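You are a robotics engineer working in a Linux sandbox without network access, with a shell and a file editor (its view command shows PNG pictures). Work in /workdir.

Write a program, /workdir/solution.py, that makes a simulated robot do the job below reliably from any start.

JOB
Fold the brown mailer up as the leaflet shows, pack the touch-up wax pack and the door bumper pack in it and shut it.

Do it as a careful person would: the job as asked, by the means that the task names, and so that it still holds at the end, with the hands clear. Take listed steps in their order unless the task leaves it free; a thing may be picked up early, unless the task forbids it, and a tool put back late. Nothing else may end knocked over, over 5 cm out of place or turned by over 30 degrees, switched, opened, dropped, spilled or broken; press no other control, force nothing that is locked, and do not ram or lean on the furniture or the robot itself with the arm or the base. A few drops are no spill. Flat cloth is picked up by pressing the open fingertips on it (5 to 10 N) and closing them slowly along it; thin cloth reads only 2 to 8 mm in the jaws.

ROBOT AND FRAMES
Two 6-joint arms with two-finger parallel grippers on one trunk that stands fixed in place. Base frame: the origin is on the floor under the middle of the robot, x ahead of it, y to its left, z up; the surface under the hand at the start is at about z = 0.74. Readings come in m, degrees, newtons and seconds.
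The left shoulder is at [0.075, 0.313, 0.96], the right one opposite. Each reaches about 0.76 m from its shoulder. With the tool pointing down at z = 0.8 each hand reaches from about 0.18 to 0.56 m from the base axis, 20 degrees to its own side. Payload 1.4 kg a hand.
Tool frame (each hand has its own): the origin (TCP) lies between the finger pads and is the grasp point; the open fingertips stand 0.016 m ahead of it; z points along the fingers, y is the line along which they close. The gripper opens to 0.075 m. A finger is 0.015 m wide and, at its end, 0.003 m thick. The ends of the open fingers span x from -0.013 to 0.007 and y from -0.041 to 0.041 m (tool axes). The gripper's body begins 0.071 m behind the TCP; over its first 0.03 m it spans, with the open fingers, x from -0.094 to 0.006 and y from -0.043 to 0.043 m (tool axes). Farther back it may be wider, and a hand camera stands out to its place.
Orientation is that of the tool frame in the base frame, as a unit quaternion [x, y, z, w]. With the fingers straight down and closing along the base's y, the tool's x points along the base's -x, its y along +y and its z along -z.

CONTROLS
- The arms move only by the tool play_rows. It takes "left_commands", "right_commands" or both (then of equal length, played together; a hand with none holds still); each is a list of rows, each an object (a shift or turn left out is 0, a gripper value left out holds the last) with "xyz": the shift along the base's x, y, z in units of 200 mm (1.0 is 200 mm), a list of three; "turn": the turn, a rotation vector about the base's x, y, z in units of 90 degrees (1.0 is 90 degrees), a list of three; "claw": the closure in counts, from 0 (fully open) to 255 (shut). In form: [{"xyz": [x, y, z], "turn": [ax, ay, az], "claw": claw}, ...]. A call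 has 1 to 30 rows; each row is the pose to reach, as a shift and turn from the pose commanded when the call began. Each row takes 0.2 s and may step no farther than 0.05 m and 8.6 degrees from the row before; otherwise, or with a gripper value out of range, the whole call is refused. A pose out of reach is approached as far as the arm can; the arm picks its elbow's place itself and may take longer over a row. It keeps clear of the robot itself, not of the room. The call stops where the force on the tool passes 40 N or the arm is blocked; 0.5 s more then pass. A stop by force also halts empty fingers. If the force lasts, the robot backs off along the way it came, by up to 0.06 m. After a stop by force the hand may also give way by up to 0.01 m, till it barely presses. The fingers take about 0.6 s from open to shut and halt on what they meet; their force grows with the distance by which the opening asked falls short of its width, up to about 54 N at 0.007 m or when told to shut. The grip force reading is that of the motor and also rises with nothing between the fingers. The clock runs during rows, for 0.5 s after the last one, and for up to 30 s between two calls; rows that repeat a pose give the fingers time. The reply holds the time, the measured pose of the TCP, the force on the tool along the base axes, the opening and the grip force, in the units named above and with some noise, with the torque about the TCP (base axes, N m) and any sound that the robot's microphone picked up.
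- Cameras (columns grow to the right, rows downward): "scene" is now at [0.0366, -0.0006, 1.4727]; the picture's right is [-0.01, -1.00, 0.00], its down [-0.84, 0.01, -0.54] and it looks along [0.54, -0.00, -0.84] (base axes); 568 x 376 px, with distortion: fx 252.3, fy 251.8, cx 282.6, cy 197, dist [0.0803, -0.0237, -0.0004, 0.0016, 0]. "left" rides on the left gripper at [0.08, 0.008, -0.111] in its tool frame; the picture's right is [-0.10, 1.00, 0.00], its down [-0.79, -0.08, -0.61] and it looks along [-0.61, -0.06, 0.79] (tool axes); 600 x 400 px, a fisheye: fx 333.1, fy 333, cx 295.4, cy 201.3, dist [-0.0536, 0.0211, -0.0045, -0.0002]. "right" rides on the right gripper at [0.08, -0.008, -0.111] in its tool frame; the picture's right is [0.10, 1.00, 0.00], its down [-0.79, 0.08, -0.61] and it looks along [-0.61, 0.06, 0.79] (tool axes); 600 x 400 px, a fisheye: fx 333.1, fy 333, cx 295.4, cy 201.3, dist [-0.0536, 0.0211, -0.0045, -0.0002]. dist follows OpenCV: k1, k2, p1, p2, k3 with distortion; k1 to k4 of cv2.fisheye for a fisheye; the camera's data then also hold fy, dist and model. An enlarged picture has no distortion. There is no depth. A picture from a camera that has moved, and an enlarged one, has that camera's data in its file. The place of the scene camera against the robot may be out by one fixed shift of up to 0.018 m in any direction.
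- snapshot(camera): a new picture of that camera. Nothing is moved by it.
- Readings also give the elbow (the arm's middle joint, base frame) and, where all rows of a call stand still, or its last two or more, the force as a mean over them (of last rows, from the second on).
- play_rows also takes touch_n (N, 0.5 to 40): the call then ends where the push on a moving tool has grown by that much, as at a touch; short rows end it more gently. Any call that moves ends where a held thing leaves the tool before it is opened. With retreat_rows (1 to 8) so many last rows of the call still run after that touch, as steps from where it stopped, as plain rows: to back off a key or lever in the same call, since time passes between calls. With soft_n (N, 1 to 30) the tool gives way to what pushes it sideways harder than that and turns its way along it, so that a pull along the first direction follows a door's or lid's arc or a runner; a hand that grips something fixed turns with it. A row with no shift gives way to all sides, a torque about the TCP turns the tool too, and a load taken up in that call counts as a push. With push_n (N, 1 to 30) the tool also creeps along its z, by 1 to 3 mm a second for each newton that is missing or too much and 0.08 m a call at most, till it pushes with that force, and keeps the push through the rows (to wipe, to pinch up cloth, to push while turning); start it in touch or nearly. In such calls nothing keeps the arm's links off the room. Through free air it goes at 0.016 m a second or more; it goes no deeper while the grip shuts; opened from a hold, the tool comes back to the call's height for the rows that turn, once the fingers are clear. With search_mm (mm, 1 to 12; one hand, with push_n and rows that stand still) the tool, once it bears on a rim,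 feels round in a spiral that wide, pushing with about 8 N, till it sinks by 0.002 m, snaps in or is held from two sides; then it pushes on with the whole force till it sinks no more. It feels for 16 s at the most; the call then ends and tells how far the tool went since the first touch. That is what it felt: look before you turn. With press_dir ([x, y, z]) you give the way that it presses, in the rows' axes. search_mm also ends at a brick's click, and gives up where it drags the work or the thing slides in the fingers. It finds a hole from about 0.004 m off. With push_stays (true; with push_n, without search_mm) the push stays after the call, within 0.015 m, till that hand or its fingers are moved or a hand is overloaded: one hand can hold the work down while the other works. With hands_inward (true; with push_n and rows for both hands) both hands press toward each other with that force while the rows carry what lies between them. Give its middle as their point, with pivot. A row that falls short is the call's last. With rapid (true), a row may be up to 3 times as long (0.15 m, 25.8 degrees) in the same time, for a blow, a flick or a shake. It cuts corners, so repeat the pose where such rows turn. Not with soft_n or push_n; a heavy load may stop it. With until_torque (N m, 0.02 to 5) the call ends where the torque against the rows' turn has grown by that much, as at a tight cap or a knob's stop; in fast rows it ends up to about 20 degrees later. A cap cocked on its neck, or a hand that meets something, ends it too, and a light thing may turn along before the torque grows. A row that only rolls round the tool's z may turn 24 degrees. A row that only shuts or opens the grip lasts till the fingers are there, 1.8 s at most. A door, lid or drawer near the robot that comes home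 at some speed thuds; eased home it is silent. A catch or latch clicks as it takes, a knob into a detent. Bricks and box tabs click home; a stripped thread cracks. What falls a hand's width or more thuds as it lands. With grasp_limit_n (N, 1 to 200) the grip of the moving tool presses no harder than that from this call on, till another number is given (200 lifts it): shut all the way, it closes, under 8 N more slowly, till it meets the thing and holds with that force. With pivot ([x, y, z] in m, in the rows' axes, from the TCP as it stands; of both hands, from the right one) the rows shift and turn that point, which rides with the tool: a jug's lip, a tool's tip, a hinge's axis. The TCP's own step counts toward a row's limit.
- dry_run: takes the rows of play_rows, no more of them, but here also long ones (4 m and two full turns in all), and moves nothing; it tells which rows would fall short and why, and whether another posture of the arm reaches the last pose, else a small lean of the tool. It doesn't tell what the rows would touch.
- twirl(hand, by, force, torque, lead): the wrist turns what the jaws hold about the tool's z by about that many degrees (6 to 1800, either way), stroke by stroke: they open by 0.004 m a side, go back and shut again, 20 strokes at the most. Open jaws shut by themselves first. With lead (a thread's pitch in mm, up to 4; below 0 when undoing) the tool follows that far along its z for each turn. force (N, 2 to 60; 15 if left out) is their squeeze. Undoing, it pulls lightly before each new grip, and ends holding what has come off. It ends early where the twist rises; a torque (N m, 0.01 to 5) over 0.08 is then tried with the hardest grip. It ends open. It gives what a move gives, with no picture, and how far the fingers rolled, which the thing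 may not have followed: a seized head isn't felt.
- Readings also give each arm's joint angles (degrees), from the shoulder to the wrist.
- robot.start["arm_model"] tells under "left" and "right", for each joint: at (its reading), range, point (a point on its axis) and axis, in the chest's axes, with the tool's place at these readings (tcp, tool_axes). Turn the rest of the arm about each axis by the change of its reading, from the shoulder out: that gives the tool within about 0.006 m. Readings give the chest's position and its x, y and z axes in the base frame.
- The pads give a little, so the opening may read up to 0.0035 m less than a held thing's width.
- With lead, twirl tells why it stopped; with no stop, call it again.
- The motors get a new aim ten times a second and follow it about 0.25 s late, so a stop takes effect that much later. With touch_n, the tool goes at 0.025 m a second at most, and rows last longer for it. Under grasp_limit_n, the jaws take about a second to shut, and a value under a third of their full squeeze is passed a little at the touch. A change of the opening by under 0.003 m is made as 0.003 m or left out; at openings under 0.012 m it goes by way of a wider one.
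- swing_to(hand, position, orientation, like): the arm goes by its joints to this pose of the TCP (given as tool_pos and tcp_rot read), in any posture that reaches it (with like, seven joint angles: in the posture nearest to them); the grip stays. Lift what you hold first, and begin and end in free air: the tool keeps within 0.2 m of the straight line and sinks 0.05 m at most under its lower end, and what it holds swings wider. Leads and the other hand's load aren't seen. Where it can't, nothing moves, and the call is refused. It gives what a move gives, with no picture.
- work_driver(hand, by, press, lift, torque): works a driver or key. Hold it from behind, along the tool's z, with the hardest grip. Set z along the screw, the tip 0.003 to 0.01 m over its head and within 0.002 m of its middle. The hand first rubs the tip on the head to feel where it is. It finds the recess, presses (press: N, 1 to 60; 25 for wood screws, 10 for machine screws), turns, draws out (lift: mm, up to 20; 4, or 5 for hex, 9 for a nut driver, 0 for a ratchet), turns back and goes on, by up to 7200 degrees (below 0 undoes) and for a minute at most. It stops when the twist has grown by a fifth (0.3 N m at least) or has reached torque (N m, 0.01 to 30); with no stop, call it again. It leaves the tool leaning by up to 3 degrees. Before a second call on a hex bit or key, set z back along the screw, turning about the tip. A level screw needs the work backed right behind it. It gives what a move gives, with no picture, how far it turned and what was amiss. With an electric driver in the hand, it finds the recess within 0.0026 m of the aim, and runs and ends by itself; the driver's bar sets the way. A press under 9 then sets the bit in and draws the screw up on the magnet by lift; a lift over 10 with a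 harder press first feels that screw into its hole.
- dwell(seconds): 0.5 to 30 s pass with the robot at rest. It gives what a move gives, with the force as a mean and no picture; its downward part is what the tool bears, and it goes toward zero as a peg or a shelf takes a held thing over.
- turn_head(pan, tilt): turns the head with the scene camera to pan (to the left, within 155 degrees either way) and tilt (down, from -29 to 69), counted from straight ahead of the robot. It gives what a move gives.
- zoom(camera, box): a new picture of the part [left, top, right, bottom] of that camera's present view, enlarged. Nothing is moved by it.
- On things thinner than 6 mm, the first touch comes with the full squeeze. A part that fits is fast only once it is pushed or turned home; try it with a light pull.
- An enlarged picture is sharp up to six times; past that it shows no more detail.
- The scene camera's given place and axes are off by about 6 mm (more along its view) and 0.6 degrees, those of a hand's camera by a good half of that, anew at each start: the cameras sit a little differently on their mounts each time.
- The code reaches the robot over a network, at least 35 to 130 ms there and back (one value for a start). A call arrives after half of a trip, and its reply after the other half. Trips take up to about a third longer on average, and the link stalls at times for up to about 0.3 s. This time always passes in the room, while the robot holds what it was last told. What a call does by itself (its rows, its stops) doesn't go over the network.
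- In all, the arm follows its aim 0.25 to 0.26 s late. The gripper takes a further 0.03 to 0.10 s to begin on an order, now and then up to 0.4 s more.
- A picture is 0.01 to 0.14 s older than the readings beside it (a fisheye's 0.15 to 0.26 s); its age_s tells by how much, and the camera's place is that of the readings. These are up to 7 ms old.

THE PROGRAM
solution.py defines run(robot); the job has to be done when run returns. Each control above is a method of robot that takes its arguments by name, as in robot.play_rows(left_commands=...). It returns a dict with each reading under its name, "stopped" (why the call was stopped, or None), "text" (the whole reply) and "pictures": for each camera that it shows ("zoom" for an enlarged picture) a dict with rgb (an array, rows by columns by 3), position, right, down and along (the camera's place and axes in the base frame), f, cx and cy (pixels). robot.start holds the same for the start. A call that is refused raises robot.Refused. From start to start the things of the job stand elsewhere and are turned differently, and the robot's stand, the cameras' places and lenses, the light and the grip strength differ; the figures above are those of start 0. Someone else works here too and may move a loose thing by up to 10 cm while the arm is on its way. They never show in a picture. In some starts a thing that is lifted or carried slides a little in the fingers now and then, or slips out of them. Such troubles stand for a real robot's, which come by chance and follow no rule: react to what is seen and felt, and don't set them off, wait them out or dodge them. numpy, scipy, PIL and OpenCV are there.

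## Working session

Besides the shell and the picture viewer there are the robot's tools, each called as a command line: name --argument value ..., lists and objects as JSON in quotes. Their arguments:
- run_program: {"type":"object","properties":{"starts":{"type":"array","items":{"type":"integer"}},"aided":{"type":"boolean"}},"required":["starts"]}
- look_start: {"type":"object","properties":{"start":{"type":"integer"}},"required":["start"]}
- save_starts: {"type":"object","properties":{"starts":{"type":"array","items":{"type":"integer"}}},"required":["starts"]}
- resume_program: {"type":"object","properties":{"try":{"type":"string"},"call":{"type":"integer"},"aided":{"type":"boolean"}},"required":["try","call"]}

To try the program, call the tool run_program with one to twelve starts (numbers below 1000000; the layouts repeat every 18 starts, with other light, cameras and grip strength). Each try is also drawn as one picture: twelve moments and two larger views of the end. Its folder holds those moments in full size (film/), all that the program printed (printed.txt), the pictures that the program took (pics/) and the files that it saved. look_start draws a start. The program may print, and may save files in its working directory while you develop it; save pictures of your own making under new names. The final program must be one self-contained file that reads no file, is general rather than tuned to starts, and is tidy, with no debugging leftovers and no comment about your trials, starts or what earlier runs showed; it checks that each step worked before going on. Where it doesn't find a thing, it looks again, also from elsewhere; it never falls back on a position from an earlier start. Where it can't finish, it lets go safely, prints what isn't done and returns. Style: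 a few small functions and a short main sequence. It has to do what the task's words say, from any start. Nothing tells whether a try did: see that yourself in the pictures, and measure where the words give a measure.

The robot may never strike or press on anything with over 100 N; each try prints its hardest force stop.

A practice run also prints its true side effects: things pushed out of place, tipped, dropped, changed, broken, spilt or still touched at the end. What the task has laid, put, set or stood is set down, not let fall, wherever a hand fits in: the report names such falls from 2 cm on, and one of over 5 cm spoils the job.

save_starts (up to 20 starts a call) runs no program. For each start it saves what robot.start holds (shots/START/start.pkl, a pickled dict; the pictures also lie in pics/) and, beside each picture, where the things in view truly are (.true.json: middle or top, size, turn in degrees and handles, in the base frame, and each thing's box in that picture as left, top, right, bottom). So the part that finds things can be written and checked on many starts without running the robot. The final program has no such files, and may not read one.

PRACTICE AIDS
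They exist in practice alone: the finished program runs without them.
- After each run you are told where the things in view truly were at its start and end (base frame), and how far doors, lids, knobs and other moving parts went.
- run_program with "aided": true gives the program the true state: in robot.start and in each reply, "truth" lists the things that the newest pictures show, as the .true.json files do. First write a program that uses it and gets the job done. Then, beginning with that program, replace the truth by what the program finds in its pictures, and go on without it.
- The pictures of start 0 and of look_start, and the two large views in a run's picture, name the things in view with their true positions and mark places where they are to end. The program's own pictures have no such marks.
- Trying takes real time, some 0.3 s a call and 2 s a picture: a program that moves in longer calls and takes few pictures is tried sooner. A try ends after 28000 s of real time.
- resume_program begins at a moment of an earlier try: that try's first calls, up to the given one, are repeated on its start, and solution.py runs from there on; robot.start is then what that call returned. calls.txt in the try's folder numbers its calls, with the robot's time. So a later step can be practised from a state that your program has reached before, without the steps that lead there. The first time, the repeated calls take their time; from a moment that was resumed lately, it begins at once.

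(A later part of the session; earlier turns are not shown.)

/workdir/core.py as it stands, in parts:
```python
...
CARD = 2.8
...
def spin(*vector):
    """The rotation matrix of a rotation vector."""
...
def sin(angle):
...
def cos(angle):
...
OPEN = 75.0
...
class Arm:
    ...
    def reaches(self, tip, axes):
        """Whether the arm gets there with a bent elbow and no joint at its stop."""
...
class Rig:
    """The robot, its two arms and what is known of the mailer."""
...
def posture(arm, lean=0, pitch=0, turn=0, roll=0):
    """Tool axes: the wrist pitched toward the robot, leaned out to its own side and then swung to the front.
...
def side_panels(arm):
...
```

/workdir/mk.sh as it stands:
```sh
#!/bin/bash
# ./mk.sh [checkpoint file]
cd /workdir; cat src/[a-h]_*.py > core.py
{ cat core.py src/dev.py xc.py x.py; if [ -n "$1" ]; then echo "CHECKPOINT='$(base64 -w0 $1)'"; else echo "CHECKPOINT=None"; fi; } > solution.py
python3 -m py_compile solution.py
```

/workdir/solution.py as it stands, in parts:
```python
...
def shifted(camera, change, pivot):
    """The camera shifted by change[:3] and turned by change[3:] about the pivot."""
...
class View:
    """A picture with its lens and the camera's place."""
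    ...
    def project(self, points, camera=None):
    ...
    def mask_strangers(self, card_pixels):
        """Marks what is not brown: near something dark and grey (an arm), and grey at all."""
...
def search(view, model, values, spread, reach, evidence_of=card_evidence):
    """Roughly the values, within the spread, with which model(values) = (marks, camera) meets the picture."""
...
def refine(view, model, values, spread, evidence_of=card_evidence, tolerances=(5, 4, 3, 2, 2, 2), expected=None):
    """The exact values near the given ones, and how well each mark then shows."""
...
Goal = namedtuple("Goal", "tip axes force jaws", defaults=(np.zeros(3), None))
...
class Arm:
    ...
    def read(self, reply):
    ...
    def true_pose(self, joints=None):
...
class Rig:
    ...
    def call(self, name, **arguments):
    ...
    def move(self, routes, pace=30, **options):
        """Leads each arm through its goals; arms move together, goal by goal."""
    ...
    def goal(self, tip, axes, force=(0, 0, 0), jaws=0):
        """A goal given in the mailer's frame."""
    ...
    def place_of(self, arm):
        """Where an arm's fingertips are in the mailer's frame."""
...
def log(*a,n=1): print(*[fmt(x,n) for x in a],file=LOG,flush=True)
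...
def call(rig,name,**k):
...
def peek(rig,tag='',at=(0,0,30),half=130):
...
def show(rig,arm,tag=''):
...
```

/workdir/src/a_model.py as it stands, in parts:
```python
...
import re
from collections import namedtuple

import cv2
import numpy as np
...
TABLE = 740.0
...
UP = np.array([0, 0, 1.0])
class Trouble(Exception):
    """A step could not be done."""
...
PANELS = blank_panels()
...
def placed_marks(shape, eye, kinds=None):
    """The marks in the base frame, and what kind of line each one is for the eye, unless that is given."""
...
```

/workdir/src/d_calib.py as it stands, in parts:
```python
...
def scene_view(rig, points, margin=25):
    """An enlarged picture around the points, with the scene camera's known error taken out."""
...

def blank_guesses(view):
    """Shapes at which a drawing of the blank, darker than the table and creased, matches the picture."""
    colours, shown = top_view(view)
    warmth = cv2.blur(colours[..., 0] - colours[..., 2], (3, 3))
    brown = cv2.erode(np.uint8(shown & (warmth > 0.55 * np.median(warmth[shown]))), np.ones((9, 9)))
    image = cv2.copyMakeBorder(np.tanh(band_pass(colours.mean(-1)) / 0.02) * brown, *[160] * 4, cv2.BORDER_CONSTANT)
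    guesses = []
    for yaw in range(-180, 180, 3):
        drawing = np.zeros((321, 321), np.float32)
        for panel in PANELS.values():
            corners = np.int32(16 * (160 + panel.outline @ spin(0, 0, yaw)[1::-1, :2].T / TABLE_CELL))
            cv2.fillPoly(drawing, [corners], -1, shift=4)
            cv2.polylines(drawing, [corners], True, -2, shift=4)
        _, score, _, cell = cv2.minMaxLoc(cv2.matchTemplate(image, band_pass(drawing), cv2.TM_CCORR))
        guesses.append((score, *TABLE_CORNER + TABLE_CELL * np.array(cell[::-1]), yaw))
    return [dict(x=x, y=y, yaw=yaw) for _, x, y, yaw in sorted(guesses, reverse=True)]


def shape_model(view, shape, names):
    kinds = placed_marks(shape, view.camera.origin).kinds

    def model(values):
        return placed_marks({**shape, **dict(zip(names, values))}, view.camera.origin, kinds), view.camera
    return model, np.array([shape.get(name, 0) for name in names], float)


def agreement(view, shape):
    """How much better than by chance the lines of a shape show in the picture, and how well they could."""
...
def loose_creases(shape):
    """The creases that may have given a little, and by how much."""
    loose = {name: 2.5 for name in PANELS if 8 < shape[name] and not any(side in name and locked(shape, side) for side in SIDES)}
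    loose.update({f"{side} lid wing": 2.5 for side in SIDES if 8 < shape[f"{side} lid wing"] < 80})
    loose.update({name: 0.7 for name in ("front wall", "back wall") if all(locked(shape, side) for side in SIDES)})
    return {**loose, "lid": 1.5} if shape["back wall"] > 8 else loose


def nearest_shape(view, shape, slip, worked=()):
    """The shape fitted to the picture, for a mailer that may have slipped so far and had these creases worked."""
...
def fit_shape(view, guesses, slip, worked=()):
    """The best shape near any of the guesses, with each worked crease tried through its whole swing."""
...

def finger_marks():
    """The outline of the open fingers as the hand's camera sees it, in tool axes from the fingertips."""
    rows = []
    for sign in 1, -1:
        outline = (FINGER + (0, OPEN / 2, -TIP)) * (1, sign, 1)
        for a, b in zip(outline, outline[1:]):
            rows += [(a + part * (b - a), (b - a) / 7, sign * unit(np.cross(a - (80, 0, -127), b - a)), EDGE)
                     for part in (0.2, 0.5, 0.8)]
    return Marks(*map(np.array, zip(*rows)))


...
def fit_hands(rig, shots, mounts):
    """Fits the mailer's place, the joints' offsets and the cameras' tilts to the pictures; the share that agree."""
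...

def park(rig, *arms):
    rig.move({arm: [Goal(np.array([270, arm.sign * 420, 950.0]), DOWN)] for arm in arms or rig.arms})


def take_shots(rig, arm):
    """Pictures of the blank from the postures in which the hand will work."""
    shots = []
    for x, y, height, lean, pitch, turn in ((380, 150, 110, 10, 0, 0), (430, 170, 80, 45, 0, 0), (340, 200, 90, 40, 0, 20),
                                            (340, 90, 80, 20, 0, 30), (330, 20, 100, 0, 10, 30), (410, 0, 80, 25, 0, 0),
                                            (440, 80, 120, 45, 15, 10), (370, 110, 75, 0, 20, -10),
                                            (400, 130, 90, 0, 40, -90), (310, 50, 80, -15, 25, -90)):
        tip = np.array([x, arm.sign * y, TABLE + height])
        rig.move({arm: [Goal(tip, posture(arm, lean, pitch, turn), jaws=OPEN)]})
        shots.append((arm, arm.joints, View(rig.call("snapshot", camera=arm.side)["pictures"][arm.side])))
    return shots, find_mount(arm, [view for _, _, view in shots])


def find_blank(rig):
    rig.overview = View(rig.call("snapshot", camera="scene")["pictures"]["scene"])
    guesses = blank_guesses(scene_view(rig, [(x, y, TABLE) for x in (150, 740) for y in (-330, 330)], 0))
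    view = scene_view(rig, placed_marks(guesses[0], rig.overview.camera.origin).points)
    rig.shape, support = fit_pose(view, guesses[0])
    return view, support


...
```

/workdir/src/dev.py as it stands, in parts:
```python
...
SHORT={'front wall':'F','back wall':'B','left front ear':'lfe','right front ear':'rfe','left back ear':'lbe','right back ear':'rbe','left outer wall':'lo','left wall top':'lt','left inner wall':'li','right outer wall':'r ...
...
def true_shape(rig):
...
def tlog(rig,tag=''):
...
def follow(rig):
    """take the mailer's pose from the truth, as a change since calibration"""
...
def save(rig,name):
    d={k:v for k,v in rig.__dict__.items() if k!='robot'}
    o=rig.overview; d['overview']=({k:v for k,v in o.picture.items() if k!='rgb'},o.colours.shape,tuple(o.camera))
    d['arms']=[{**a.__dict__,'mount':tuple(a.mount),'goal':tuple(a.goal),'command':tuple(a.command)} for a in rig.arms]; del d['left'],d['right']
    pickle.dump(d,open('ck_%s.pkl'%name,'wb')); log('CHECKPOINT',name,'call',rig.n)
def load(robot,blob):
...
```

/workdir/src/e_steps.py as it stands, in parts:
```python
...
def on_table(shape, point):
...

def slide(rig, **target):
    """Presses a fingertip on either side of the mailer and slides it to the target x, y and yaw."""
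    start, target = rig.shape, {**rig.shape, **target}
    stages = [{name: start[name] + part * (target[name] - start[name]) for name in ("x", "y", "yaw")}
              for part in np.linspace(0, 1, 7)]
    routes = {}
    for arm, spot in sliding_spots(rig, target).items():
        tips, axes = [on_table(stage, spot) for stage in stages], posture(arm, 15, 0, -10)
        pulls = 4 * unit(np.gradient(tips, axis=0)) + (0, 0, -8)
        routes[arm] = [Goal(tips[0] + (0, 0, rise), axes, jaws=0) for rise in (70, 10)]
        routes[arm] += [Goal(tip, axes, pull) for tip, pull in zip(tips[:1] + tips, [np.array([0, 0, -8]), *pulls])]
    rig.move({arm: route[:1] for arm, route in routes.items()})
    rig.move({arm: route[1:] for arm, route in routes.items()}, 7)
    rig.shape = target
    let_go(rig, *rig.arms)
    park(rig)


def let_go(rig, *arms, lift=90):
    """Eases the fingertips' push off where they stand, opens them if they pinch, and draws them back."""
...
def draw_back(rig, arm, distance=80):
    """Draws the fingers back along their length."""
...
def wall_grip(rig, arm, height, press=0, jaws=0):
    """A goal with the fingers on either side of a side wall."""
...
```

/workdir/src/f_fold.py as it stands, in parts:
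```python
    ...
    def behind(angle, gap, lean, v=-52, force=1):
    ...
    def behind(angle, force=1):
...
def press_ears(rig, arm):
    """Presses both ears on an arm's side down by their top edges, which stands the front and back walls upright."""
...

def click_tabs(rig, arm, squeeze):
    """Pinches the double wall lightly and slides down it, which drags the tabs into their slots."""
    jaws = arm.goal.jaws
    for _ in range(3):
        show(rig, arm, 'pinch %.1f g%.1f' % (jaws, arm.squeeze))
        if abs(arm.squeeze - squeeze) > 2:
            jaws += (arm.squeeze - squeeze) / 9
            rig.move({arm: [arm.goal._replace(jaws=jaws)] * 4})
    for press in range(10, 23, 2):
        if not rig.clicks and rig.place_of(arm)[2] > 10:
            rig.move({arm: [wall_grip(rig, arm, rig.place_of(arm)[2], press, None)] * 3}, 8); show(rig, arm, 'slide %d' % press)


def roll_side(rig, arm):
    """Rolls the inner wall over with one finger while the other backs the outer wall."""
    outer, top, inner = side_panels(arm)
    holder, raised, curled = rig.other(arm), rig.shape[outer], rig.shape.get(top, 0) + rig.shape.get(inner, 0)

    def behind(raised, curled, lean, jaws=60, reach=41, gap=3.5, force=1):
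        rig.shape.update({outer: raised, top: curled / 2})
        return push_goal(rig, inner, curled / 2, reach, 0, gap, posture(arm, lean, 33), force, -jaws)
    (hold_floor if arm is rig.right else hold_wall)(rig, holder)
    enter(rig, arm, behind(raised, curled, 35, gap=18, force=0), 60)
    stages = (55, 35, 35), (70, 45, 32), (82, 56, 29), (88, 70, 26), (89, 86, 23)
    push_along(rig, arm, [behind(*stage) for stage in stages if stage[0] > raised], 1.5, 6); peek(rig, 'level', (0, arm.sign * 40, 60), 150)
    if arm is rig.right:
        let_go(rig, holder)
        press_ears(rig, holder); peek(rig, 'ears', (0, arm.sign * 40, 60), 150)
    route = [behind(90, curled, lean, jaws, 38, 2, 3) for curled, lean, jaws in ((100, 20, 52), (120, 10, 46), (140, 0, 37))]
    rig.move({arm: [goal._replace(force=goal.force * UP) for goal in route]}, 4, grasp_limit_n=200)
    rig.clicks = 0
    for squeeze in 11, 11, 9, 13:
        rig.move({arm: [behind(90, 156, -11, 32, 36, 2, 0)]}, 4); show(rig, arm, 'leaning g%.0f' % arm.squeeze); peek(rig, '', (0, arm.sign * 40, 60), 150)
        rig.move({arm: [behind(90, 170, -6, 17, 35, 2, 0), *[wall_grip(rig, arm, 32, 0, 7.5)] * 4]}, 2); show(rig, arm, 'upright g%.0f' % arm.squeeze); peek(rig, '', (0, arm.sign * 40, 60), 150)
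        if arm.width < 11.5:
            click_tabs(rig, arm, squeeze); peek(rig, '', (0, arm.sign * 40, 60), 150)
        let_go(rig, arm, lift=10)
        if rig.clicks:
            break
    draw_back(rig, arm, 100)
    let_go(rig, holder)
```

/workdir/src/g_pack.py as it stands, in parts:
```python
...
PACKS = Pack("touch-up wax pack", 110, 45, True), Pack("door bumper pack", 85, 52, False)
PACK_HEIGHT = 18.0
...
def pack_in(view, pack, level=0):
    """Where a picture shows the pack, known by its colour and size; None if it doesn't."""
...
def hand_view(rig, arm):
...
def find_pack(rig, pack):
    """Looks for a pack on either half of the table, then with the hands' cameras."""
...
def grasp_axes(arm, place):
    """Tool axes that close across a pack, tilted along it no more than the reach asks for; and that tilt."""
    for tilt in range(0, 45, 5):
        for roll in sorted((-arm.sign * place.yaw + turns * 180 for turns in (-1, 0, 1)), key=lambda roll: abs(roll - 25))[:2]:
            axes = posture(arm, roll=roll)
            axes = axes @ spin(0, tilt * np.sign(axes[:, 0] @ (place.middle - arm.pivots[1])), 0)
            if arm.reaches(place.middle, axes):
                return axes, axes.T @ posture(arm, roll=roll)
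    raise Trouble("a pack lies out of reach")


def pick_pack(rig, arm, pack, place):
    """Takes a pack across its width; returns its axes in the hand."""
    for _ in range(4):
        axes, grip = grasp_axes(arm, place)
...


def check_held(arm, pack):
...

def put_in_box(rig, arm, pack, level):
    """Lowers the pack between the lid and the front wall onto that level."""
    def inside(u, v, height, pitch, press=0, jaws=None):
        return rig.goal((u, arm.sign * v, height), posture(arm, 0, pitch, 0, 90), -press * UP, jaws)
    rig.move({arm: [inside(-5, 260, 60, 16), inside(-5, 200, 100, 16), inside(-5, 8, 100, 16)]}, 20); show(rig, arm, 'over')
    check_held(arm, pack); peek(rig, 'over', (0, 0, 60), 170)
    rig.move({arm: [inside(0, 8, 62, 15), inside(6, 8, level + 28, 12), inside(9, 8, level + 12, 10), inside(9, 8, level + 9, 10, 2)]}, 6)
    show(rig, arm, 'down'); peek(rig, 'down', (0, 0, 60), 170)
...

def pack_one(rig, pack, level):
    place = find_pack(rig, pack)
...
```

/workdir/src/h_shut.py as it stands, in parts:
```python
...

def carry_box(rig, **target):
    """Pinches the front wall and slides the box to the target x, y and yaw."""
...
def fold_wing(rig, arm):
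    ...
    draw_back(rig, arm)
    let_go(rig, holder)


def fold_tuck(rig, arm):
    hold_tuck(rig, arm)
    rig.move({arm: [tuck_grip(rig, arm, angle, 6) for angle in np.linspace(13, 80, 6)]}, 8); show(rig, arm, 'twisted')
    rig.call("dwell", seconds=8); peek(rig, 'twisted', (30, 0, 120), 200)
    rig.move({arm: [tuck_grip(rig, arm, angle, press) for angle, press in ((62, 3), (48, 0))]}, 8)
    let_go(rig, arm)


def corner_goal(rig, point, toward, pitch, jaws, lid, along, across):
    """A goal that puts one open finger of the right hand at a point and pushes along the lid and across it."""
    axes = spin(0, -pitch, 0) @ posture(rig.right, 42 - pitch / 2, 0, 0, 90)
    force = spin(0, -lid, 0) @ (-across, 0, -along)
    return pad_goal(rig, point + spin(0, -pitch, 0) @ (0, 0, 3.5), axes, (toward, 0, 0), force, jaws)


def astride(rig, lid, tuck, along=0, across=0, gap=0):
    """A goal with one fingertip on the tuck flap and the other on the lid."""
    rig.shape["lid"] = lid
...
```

```bash
cd /workdir; python3 - <<'E'
import re
p='src/d_calib.py'; s=open(p).read()
s=s.replace('return [dict(x=x, y=y, yaw=yaw) for _, x, y, yaw in sorted(guesses, reverse=True)]','''_, x, y, yaw = max(guesses)
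    return {**dict.fromkeys(PANELS, 0), "x": x, "y": y, "yaw": yaw}''')
s=s.replace('''def blank_guesses(view):
    """Shapes at which''','''def rough_blank(view):
    """The shape at which''')
i=s.index('def park(rig'); j=s.index('def take_shots')
park=s[i:j]; s=s[:i]+s[j:]
s=s.replace('def finger_marks():',park+'''def shape_view(rig, shapes, margin):
    points = np.vstack([placed_marks(shape, rig.overview.camera.origin).points for shape in shapes])
    return scene_view(rig, points, margin)


def survey(rig, outcomes=({},), worked=(), slip=7):
    """Parks the arms and fits the mailer's shape to a new picture, from the likely changes; if need be all around."""
    def shows(view, shape):
        log('  agree', np.divide(*agreement(view, shape)), n=2)
        return np.divide(*agreement(view, shape)) > 0.13
    park(rig)
    guesses = [{**rig.shape, **outcome} for outcome in outcomes]
    view = shape_view(rig, guesses, 25 + slip)
    shape = fit_shape(view, guesses, slip, worked)
    if not shows(view, shape):
        view = shape_view(rig, guesses, 90)
        around = [{**guess, "x": guess["x"] + x, "y": guess["y"] + y, "yaw": guess["yaw"] + yaw} for guess in guesses[:2]
                  for x in range(-100, 101, 50) for y in range(-100, 101, 50) for yaw in (-15, 0, 15) if np.hypot(x, y) < 120]
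        place = max((nearest_shape(view, guess, 16) for guess in around), key=lambda shape: agreement(view, shape)[0])
        guesses = [{**guess, **{name: place[name] for name in ("x", "y", "yaw")}} for guess in guesses]
        view = shape_view(rig, guesses, 30)
        shape = fit_shape(view, guesses, 5, worked)
        if not shows(view, shape):
            raise Trouble("the mailer's shape can't be made out")
    rig.shape = shape


def finger_marks():''')
i=s.index('def find_blank')
s=s[:i]+'''def find_blank(rig, tilt):
    """Finds the flat blank with the head at a tilt; returns the picture."""
    rig.call("turn_head", pan=0, tilt=tilt)
    rig.overview = View(rig.call("snapshot", camera="scene")["pictures"]["scene"])
    guess = rough_blank(scene_view(rig, [(x, y, TABLE) for x in (150, 740) for y in (-330, 330)], 0))
    view = shape_view(rig, [guess], 25)
    view.mask_strangers(view.project(placed_marks(guess, view.camera.origin).points))
    rig.shape = nearest_shape(view, guess, 6)
    return view


def fit_scene_camera(rig, view):
    """Corrects the scene camera's place so that it sees the blank where the hands do."""
    marks, pivot = placed_marks(rig.shape, view.camera.origin), np.array([rig.shape["x"], rig.shape["y"], TABLE])

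    def model(change):
        return marks, shifted(view.camera, change, pivot)
    spread = np.repeat([15, 0.8], 3)
    rig.overview.camera = model(refine(view, model, search(view, model, np.zeros(6), spread, 60), spread).values)[1]


def calibrate(rig):
    """Finds the blank, and by it the errors of the arms and cameras; again if it was moved meanwhile."""
    park(rig)
    for tilt in 62, 66, 58:
        view, shots, mounts = find_blank(rig, tilt), [], {}
        for arm in rig.arms:
            arm.offsets = np.zeros(6)
            more, mounts[arm] = take_shots(rig, arm)
            shots += more
            park(rig, arm)
        trust = fit_hands(rig, shots, mounts)
        fit_scene_camera(rig, view)
        for arm in rig.arms:
            arm.goal, arm.mount = Goal(*arm.true_pose(arm.aim)), mounts[arm]
        before = rig.shape
        with suppress(Trouble):
            survey(rig)
            log('trust', np.sort(trust)[:8], 'moved', [rig.shape[k] - before[k] for k in ('x', 'y', 'yaw')], 'offs', rig.left.offsets, '|', rig.right.offsets)
            if np.median(trust) > 0.5 and max(abs(rig.shape[name] - before[name]) for name in ("x", "y", "yaw")) < 3:
                return
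    raise Trouble("the flat mailer is not to be made out")
'''
open(p,'w').write(s)
p='src/a_model.py'; s=open(p).read()
s=s.replace('from collections import namedtuple\n','from collections import namedtuple\nfrom contextlib import suppress\n').replace('shape.get(name, 0)','shape[name]')
open(p,'w').write(s)
for p in 'src/d_calib.py','src/e_steps.py','src/f_fold.py','src/h_shut.py':
    s=open(p).read(); s=re.sub(r'shape\.get\(([^,()]+), 0\)',r'shape[\1]',s); open(p,'w').write(s)
p='src/f_fold.py'; s=open(p).read()
i=s.index('def click_tabs'); j=s.index('def roll_side')
s=s[:i]+'''def click_tabs(rig, arm):
    """Slides the fingers down the double wall that they pinch lightly, which drags the tabs into their slots."""
    for press in range(10, 23, 2):
        if not rig.clicks and rig.place_of(arm)[2] > 10:
            rig.move({arm: [wall_grip(rig, arm, rig.place_of(arm)[2], press, None)] * 3}, 8); show(rig, arm, 'slide %d g%.0f' % (press, arm.squeeze))


'''+s[j:]
i=s.index('    if arm is rig.right:\n        let_go(rig, holder)')
s=s[:i]+'''    let_go(rig, holder)
    if arm is rig.right:
        press_ears(rig, holder); peek(rig, 'ears', (0, arm.sign * 40, 60), 150)
    route = [behind(90, curled, lean, jaws, 38, 2, 3) for curled, lean, jaws in ((100, 20, 52), (120, 10, 46), (140, 0, 37))]
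    rig.move({arm: [goal._replace(force=goal.force * UP) for goal in route]}, 4, grasp_limit_n=200)
    rig.clicks = 0
    for jaws in 7.6, 8.3, 7.2, 8.8:
        rig.move({arm: [behind(90, 156, -11, 32, 36, 2, 0)]}, 4); show(rig, arm, 'leaning g%.0f' % arm.squeeze); peek(rig, '', (0, arm.sign * 40, 60), 150)
        rig.move({arm: [behind(90, 170, -6, 17, 35, 2, 0), *[wall_grip(rig, arm, 32, 0, jaws)] * 4]}, 2); show(rig, arm, 'upright g%.0f' % arm.squeeze); peek(rig, '', (0, arm.sign * 40, 60), 150)
        if arm.width < 11.5:
            click_tabs(rig, arm); peek(rig, '', (0, arm.sign * 40, 60), 150)
        let_go(rig, arm, lift=10)
        if rig.clicks:
            break
    draw_back(rig, arm, 100)
    if arm is rig.right:
        let_go(rig, holder)
    if rig.clicks:
        return {outer: 90, top: 78, inner: 102, "front wall": 88, "back wall": 88}
'''
open(p,'w').write(s)
E
grep -n "let_go\|draw_back" runs/058_start11/solution.py | tail -8; sed -n '/^def experiment/,$p' runs/058_start11/solution.py | cut -c1-200 | head -30; cat runs/058_start11/log.txt | cut -c1-150 | head -30
```

```text
901:            draw_back(rig, arm)
902:    let_go(rig, rig.other(arm))
919:    draw_back(rig, arm)
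920:    let_go(rig, rig.other(arm))
963:        let_go(rig, holder)
973:        let_go(rig, arm, lift=10)
976:    draw_back(rig, arm, 100)
977:    let_go(rig, holder)
def experiment(rig):
    rig.shape['back wall']=88
    step(rig,'lroll',roll_side,rig.left)
CHECKPOINT='gASVwicAAAAAAAB9lCiMBmNsaWNrc5RLAowEYXJtc5RdlCh9lCiMBHNpZGWUjARsZWZ0lIwEc2lnbpRLAYwEaG9tZZSMFm51bXB5Ll9jb3JlLm11bHRpYXJyYXmUjAxfcmVjb25zdHJ1Y3SUk5SMBW51bXB5lIwHbmRhcnJheZSTlEsAhZRDAWKUh5RS
357 f1.1 l tip -1.4 156.6 84.5 err -1.4 -3.0 1.0 rot -0.6 0.4 -0.3 F 1 1 -4 w 59.7
358 f1.4 l tip -1.2 126.4 89.7 err -1.2 0.6 -0.6 rot -0.1 0.2 -0.2 F -1 2 -3 w 59.7
359 f2.0 l tip -1.5 104.4 81.6 err -1.5 6.6 -4.3 rot 0.6 0.5 0.6 F -4 5 3 w 59.5
360 f1.7 l tip -1.6 91.0 69.4 err -1.6 9.0 -6.3 rot 1.3 0.9 1.0 F -3 5 2 w 59.7
361 f1.2 l tip -0.5 82.6 61.1 err -0.5 5.8 -3.9 rot 1.1 0.5 0.6 F -4 5 2 w 59.7
362 level TRUE 431 19 6  F=88 B=88 lfe=90 rfe=90 lbe=90 rbe=90 lo=90 lt=78 li=10 ro=90 rt=78 ri=102 rw=27
364 leaning g2 l tip -0.5 87.1 37.5 err -0.5 1.3 0.5 rot 0.1 0.2 0.1 F -2 2 0 w 31.9
365  TRUE 431 19 6  F=88 B=88 lfe=90 rfe=90 lbe=90 rbe=90 lo=90 lt=99 li=56 ro=90 rt=78 ri=102 rw=27
366 upright g18 l tip 2.5 93.4 38.6 err 2.5 3.4 6.6 rot 0.6 -0.9 0.6 F 0 -2 4 w 8.9
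367  TRUE 432 18 5  F=88 B=88 lfe=90 rfe=90 lbe=90 rbe=90 lo=90 lt=72 li=108 ro=90 rt=78 ri=102 rw=27
367 pinch 7.5 g17.7 l tip 2.5 93.4 38.6 err 2.5 3.4 6.6 rot 0.6 -0.9 0.6 F 0 -2 4 w 8.9
368 pinch 8.2 g18.1 l tip 2.5 93.4 38.6 err 2.5 3.4 6.6 rot 0.6 -0.9 0.6 F 1 -2 4 w 8.9
369 pinch 9.0 g23.3 l tip 2.4 93.4 38.2 err 2.4 3.4 6.2 rot 0.3 -0.9 0.3 F 0 -2 2 w 8.9
371 slide 10 l tip 0.7 93.8 35.2 err 0.7 3.8 -2.8 rot 0.1 0.1 0.1 F -2 2 3 w 10.1
372 slide 12 l tip -1.2 93.8 24.9 err -1.2 3.8 -10.3 rot 0.2 0.8 0.3 F 0 -0 7 w 10.4
373 slide 14 l tip -7.0 94.6 7.4 err -7.0 4.6 -17.5 rot 0.2 2.1 -0.0 F 1 -2 7 w 9.9
374  TRUE 432 18 5  F=88 B=88 lfe=90 rfe=90 lbe=90 rbe=90 lo=90 lt=76 li=104 ro=90 rt=78 ri=102 rw=27
376 leaning g0 l tip -0.5 86.8 37.3 err -0.5 1.0 0.3 rot -0.2 -0.2 -0.1 F -2 3 1 w 32.9
377  TRUE 432 18 5  F=88 B=88 lfe=90 rfe=90 lbe=90 rbe=90 lo=90 lt=77 li=102 ro=90 rt=78 ri=102 rw=27
378 play_rows None ['heard: click, click']
378 upright g31 l tip -0.9 93.2 30.4 err -0.9 3.2 -1.6 rot 0.7 0.2 0.5 F 2 -3 0 w 8.9
379  TRUE 433 17 5  F=88 B=88 lfe=90 rfe=90 lbe=90 rbe=90 lo=90 lt=79 li=101 ro=90 rt=78 ri=102 rw=27
379 pinch 7.5 g30.6 l tip -0.9 93.2 30.4 err -0.9 3.2 -1.6 rot 0.7 0.2 0.5 F 2 -3 0 w 8.9
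380 pinch 9.7 g2.0 l tip -1.4 93.2 30.1 err -1.4 3.2 -1.9 rot 0.5 0.1 0.5 F 2 -0 1 w 10.1
381 pinch 8.7 g54.2 l tip -1.3 93.1 30.1 err -1.3 3.1 -1.9 rot 0.1 0.1 0.4 F 1 -1 -1 w 8.6
383  TRUE 433 17 5  F=89 B=89 lfe=90 rfe=90 lbe=90 rbe=90 lo=90 lt=80 li=100 ro=90 rt=78 ri=102 rw=27
391 lroll TRUE 434 15 7  F=89 lfe=90 rfe=90 lo=90 lt=80 li=100 ro=90 rt=77 ri=102 rw=26
CHECKPOINT lroll call 391
```

```bash
cd /workdir; python3 - <<'E'
p='src/g_pack.py'; s=open(p).read()
s=s.replace("return axes, axes.T @ posture(arm, roll=roll)","return axes, tilt")
i=s.index('def pick_pack'); j=s.index('def put_in_box')
s=s[:i]+'''def nearer_arm(rig, place):
    return rig.left if place.middle[1] > rig.shape["y"] else rig.right


def holds(arm, pack):
    return abs(arm.width - pack.width + 1) < 6 and arm.squeeze > 4


def pick_pack(rig, arm, pack, place):
    """Takes a pack across its width, after a close look; returns the tool's tilt."""
    for _ in range(4):
        axes, tilt = grasp_axes(arm, place)
        rig.move({arm: [Goal(place.middle - 75 * axes[:, 2], axes, jaws=OPEN)]})
        expected, place = place, pack_in(hand_view(rig, arm), pack)
        if not place:
            raise Trouble(f"the {pack.name} is no longer there")
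        if np.linalg.norm(place.middle - expected.middle) < 25 and abs(sin(place.yaw - expected.yaw)) < 0.3:
            break
    axes, tilt = grasp_axes(arm, place)
    rig.move({arm: [Goal(place.middle + rise * UP, axes, -push * UP) for rise, push in ((30, 0), (0, 0), (-13, 3))]}, 8)
    show(rig, arm, 'table')
    rig.move({arm: [Goal(arm.goal.tip * (1, 1, 0) + (arm.true_pose()[0][2] + 6) * UP, axes)] * 3}, 8)
    rig.move({arm: [arm.goal._replace(jaws=0)] * 6}, grasp_limit_n=12); show(rig, arm, 'closed g%.0f' % arm.squeeze)
    carry_pack(rig, arm, pack, [arm.goal._replace(tip=arm.goal.tip + 16 * UP)], 10)
    return tilt


def carry_pack(rig, arm, pack, route, pace):
    rig.move({arm: route}, pace); show(rig, arm, 'carried g%.0f' % arm.squeeze)
    if not holds(arm, pack):
        raise Trouble(f"the {pack.name} is not in the fingers")


def release_pack(rig, arm, pack):
    rig.move({arm: [arm.goal._replace(force=0 * UP, jaws=pack.width + 8)] * 4}, grasp_limit_n=200)


def lay_aside(rig, arm, pack):
    """Sets the pack in the hand down on a spot in easy reach and clear of the card."""
    def merit(spot):
        clearance = np.linalg.norm(card - spot, axis=1).min()
        return 100 * arm.reaches(spot, held.axes) + min(clearance, 90) - 0.2 * np.linalg.norm(spot[:2] - (420, arm.sign * 370))
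    card, held = placed_marks(rig.shape, rig.overview.camera.origin).points, arm.goal
    spot = max((np.array([x, arm.sign * y, TABLE]) for x in (380, 420, 460) for y in (370, 410, 450)), key=merit)
    carry_pack(rig, arm, pack, [Goal(spot + (held.tip[2] - TABLE) * UP, held.axes)], 15)
    rig.move({arm: [Goal(spot + 12 * UP, held.axes), Goal(spot + 4 * UP, held.axes, -2 * UP)]}, 6)
    release_pack(rig, arm, pack)
    draw_back(rig, arm)


'''+s[j:]
s=s.replace('''    rig.move({arm: [inside(-5, 260, 60, 16), inside(-5, 200, 100, 16), inside(-5, 8, 100, 16)]}, 20); show(rig, arm, 'over')
    check_held(arm, pack); peek(rig, 'over', (0, 0, 60), 170)
''','''    carry_pack(rig, arm, pack, [inside(-5, 260, 30, 16)], 20)
    carry_pack(rig, arm, pack, [inside(-5, 200, 100, 16), inside(-5, 8, 100, 16)], 20); peek(rig, 'over', (0, 0, 60), 170)
''')
i=s.index('def pack_one')
s=s[:i]+'''def clear_pack(rig, pack, place):
    arm = nearer_arm(rig, place)
    pick_pack(rig, arm, pack, place)
    lay_aside(rig, arm, pack)


def stow_pack(rig, pack, level):
    """Puts a pack in the box, or, if it lies too far off for an upright grasp, nearer by."""
    place = find_pack(rig, pack)
    arm = nearer_arm(rig, place)
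    if pick_pack(rig, arm, pack, place) > 10:
        lay_aside(rig, arm, pack)
    else:
        put_in_box(rig, arm, pack, level)


def lies_in_box(rig, pack, level):
    place = pack_in(shape_view(rig, [rig.shape], 0), pack, level)
    if not place:
        return False
    u, v, _ = (place.middle - on_table(rig.shape, 0 * UP)) @ spin(0, 0, rig.shape["yaw"])
    log('  in box', u, v, place.yaw - rig.shape['yaw'])
    return abs(u - 8) < 16 and abs(v) < 24
'''
open(p,'w').write(s)
p='src/e_steps.py'; s=open(p).read()
s=s.replace("def slide(rig, **target):","def slide(rig, target):").replace('''    rig.shape = target
    let_go(rig, *rig.arms)
    park(rig)
''','''    let_go(rig, *rig.arms)
''')
open(p,'w').write(s)
p='src/h_shut.py'; s=open(p).read()
s=s.replace("def carry_box(rig, **target):","def carry_box(rig, target):")
open(p,'w').write(s)
open('src/i_main.py','w').write('''

# ---------------------------------------------------------------- the job

TRIES = 4


def back_off(rig):
    """Lets go of whatever the hands hold or press, setting a pack down first."""
    for arm in sorted(rig.arms, key=lambda arm: -arm.true_pose()[0][2]):
        for _ in range(3):
            with suppress(Trouble):
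                for pack in PACKS:
                    if holds(arm, pack):
                        draw_back(rig, arm)
                        lay_aside(rig, arm, pack)
                if arm.true_pose()[0][2] < TABLE + 200 or abs(arm.true_pose()[0][1]) < 300:
                    let_go(rig, arm)
                break


def attempt(rig, action, *arguments):
    """Runs an action, which may use the shape as it likes, and backs off if it fails."""
    before = dict(rig.shape)
    try:
        mark(rig, action, arguments)
        return action(rig, *arguments)
    except Trouble as trouble:
        print(f"{action.__name__}: {trouble}"); log('TROUBLE', trouble)
        back_off(rig)
    finally:
        rig.shape = before


def bring_to(rig, stand, slack=1):
    """Moves the mailer till it is near the x, y and yaw at which the next step is in reach."""
    target = dict(zip(("x", "y", "yaw"), stand))
    for _ in range(2 * TRIES):
        misses = np.array([target[name] - rig.shape[name] for name in target])
        if (abs(misses) < slack * np.array([12, 20, 6])).all():
            return
        attempt(rig, carry_box if rig.shape["front wall"] > 60 else slide, target)
        ways = [dict(zip(target, stand - short * misses)) for short in (0.1, 0.4, 1)]
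        survey(rig, ways, slip=12)
    raise Trouble("the mailer won't be moved into reach")


def fold(rig, action, arms, stand, slack, creases, failures=()):
    """Repeats an action till its creases are seen bent far enough. Each crease has its least and its usual angle."""
    for tries in range(TRIES + 1):
        if all(rig.shape[name] >= least for name, (least, _) in creases.items()):
            return
        if tries < TRIES:
            bring_to(rig, stand, slack)
            certain = attempt(rig, action, *arms)
            if certain:
                survey(rig, [certain])
            else:
                survey(rig, [{name: usual for name, (_, usual) in creases.items()}, *failures, {}], creases)
    raise Trouble(f"the {[*creases][0]} stays unfolded")


def clear_table(rig):
    """Moves the packs that lie where the side flaps will be."""
    for pack in PACKS:
        for _ in range(TRIES):
            place = find_pack(rig, pack)
            if abs(place.middle[1]) - (pack.length * abs(sin(place.yaw)) + pack.width * abs(cos(place.yaw))) / 2 > 265:
                break
            attempt(rig, clear_pack, pack, place)
            survey(rig)


def fold_box(rig):
    if not hasattr(rig, 'near'): rig.near = np.clip(placed_marks(rig.shape, rig.overview.camera.origin).points[:, 0].max() - 270, 295, 350), 0, 0
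    near = rig.near
    fold(rig, lift_lid, (), near, 1, {"back wall": (22, 37), "right lid wing": (-9, 30)}, [{"right lid wing": 20}])
    fold(rig, bend_back_wall, (), near, 1.5, {"back wall": (62, 79), "right lid wing": (-9, 30)})
    fold(rig, crack_front_wall, (), (392, 0, 0), 1, {"front wall": (17, 27), "back wall": (0, 77)})
    fold(rig, bend_front_wall, (), (415, 0, 0), 0.9, {"front wall": (68, 83)})
    for arm in rig.right, rig.left:
        ears = {f"{arm.side} front ear": (70, 90), f"{arm.side} back ear": (70, 85)}
        fold(rig, fold_ears, [arm], (415, 0, 0), 2, ears)
    for arm in rig.right, rig.left:
        outer, top, inner = side_panels(arm)
        fold(rig, raise_side, [arm], (415, 0, 0), 2, {outer: (32, 46), top: (-9, 8)}, [{top: 20}])
        fold(rig, roll_side, [arm], (415, 0, 0), 5, {inner: (95, 47), top: (-9, 54), outer: (0, 51)}, [{inner: 5, top: 45, outer: 51}])


def fill_box(rig):
    for layer, pack in enumerate(PACKS):
        if pack.name in rig.packed: continue
        level = CARD + layer * PACK_HEIGHT
        for _ in range(TRIES + 1):
            bring_to(rig, (388, 0, 0), 1.3)
            attempt(rig, stow_pack, pack, level)
            survey(rig)
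            if lies_in_box(rig, pack, level):
                rig.packed.append(pack.name)
                break
        else:
            raise Trouble(f"the {pack.name} is not in the box")


def shut_box(rig):
    if rig.shape['tuck flap'] < 35:
      for arm in rig.arms:
        fold(rig, fold_wing, [arm], (388, 0, 0), 1.3, {f"{arm.side} lid wing": (85, 90)})
    fold(rig, fold_tuck, [rig.right], (388, 0, 0), 1.3, {"tuck flap": (30, 46)})
    ajar = [{"lid": lid, "tuck flap": tuck} for lid, tuck in ((70, 103), (50, 64), (35, 64), (20, 64))]
    fold(rig, shut_lid, (), (380, 10, 14), 1, {"lid": (86, 91), "tuck flap": (0, 88)}, ajar)


def run(robot):
    rig = Rig(robot)
    try:
        calibrate(rig)
        clear_table(rig)
        fold_box(rig)
        fill_box(rig)
        shut_box(rig)
        print("The mailer is folded, packed and shut.")
    except (Trouble, robot.Refused) as trouble:
        print(f"The job is not done: {trouble}.")
        back_off(rig)
''')
E
sed -i 's/\[a-h\]/[a-i]/' mk.sh
cat > xc.py <<'E'
_survey=survey
def diffs(rig):
    s=true_shape(rig); out=''
    if 'x' in s and hasattr(rig,'anchor'):
        keep=dict(rig.shape); follow(rig); t=rig.shape; rig.shape=keep
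        out='d(%+.0f %+.0f %+.1f)'%tuple(keep[k]-t[k] for k in('x','y','yaw'))+(' tilt%s'%s['tilt'] if s['tilt']>1 else '')
    for k,v in SHORT.items():
        a,b=rig.shape[k],s.get(k)
        if abs(a)>=1 or abs(b or 0)>=1: out+=' %s=%.0f'%(v,a)+('' if b is None else '/%.0f'%b if abs(a-b)>3 else '.')
    return '%.0f %.0f %.0f '%tuple(rig.shape[k] for k in('x','y','yaw'))+out
_shape_view=shape_view
def shape_view(rig,*a):
    rig.lastview=_shape_view(rig,*a); return rig.lastview
def survey(rig,outcomes=({},),worked=(),slip=7):
    before=dict(rig.shape); t=time.process_time()
    try: _survey(rig,outcomes,worked,slip)
    finally:
        v=rig.lastview; del rig.lastview
        log(rig.n,'SV',diffs(rig),'cpu%.0f'%(time.process_time()-t))
        pickle.dump(dict(picture=v.picture,camera=tuple(v.camera),before=before,shape=dict(rig.shape),outcomes=outcomes,worked=list(worked),slip=slip,truth=true_shape(rig)),open('sv_%03d.pkl'%rig.n,'wb'))
def mark(rig,action,arguments):
    name=action.__name__+''.join('_'+(a.side[0] if isinstance(a,Arm) else a.name[0]) for a in arguments if isinstance(a,(Arm,Pack)))
    if action.__name__==STOP: raise SystemExit
    rig.__dict__.pop('lastview',0); save(rig,'%03d_%s'%(rig.n,name))
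if_peek=peek
def peek(*a,**k):
    if PEEK: return if_peek(*a,**k)
def whole(rig):
    try:
        if not hasattr(rig,'anchor'):
            calibrate(rig); rig.anchor=(true_shape(rig),dict(rig.shape)); rig.packed=[]; tlog(rig,'cal')
        if not hasattr(rig,'near'): clear_table(rig)
        fold_box(rig); fill_box(rig); shut_box(rig); log('DONE')
    except Trouble as t:
        log('GAVE UP',t); back_off(rig)
    except SystemExit: log('STOPPED')
E
cat > x.py <<'E'
STOP='crack_front_wall'; PEEK=False
experiment=whole
E
sed -i "s/log('CHECKPOINT',name,'call',rig.n)/log('==',name)/" src/dev.py
cat > l.sh <<'E'
#!/bin/bash
# ./l.sh [n last runs | run numbers] ; G=regex filters
cd /workdir; if [ "${#1}" -ge 3 ]; then rs=$(for a in $@; do ls -d runs/${a}_*; done); else rs=$(ls -d runs/* | sort -t/ -k2 -n | tail -${1:-1}); fi
for r in $rs; do echo "#### $r"; grep -E "${G:-.}" $r/log.txt | sed 's/ rot [^F]*F/ F/' | sed -E "s/ lo=90\S* lt=[78]\S* li=10\S* ro=90\S* rt=[78]\S* ri=10\S*//" | cut -c1-${W:-170} | tail -${T:-200}; done
E
./mk.sh
```

```text
(no output)
```

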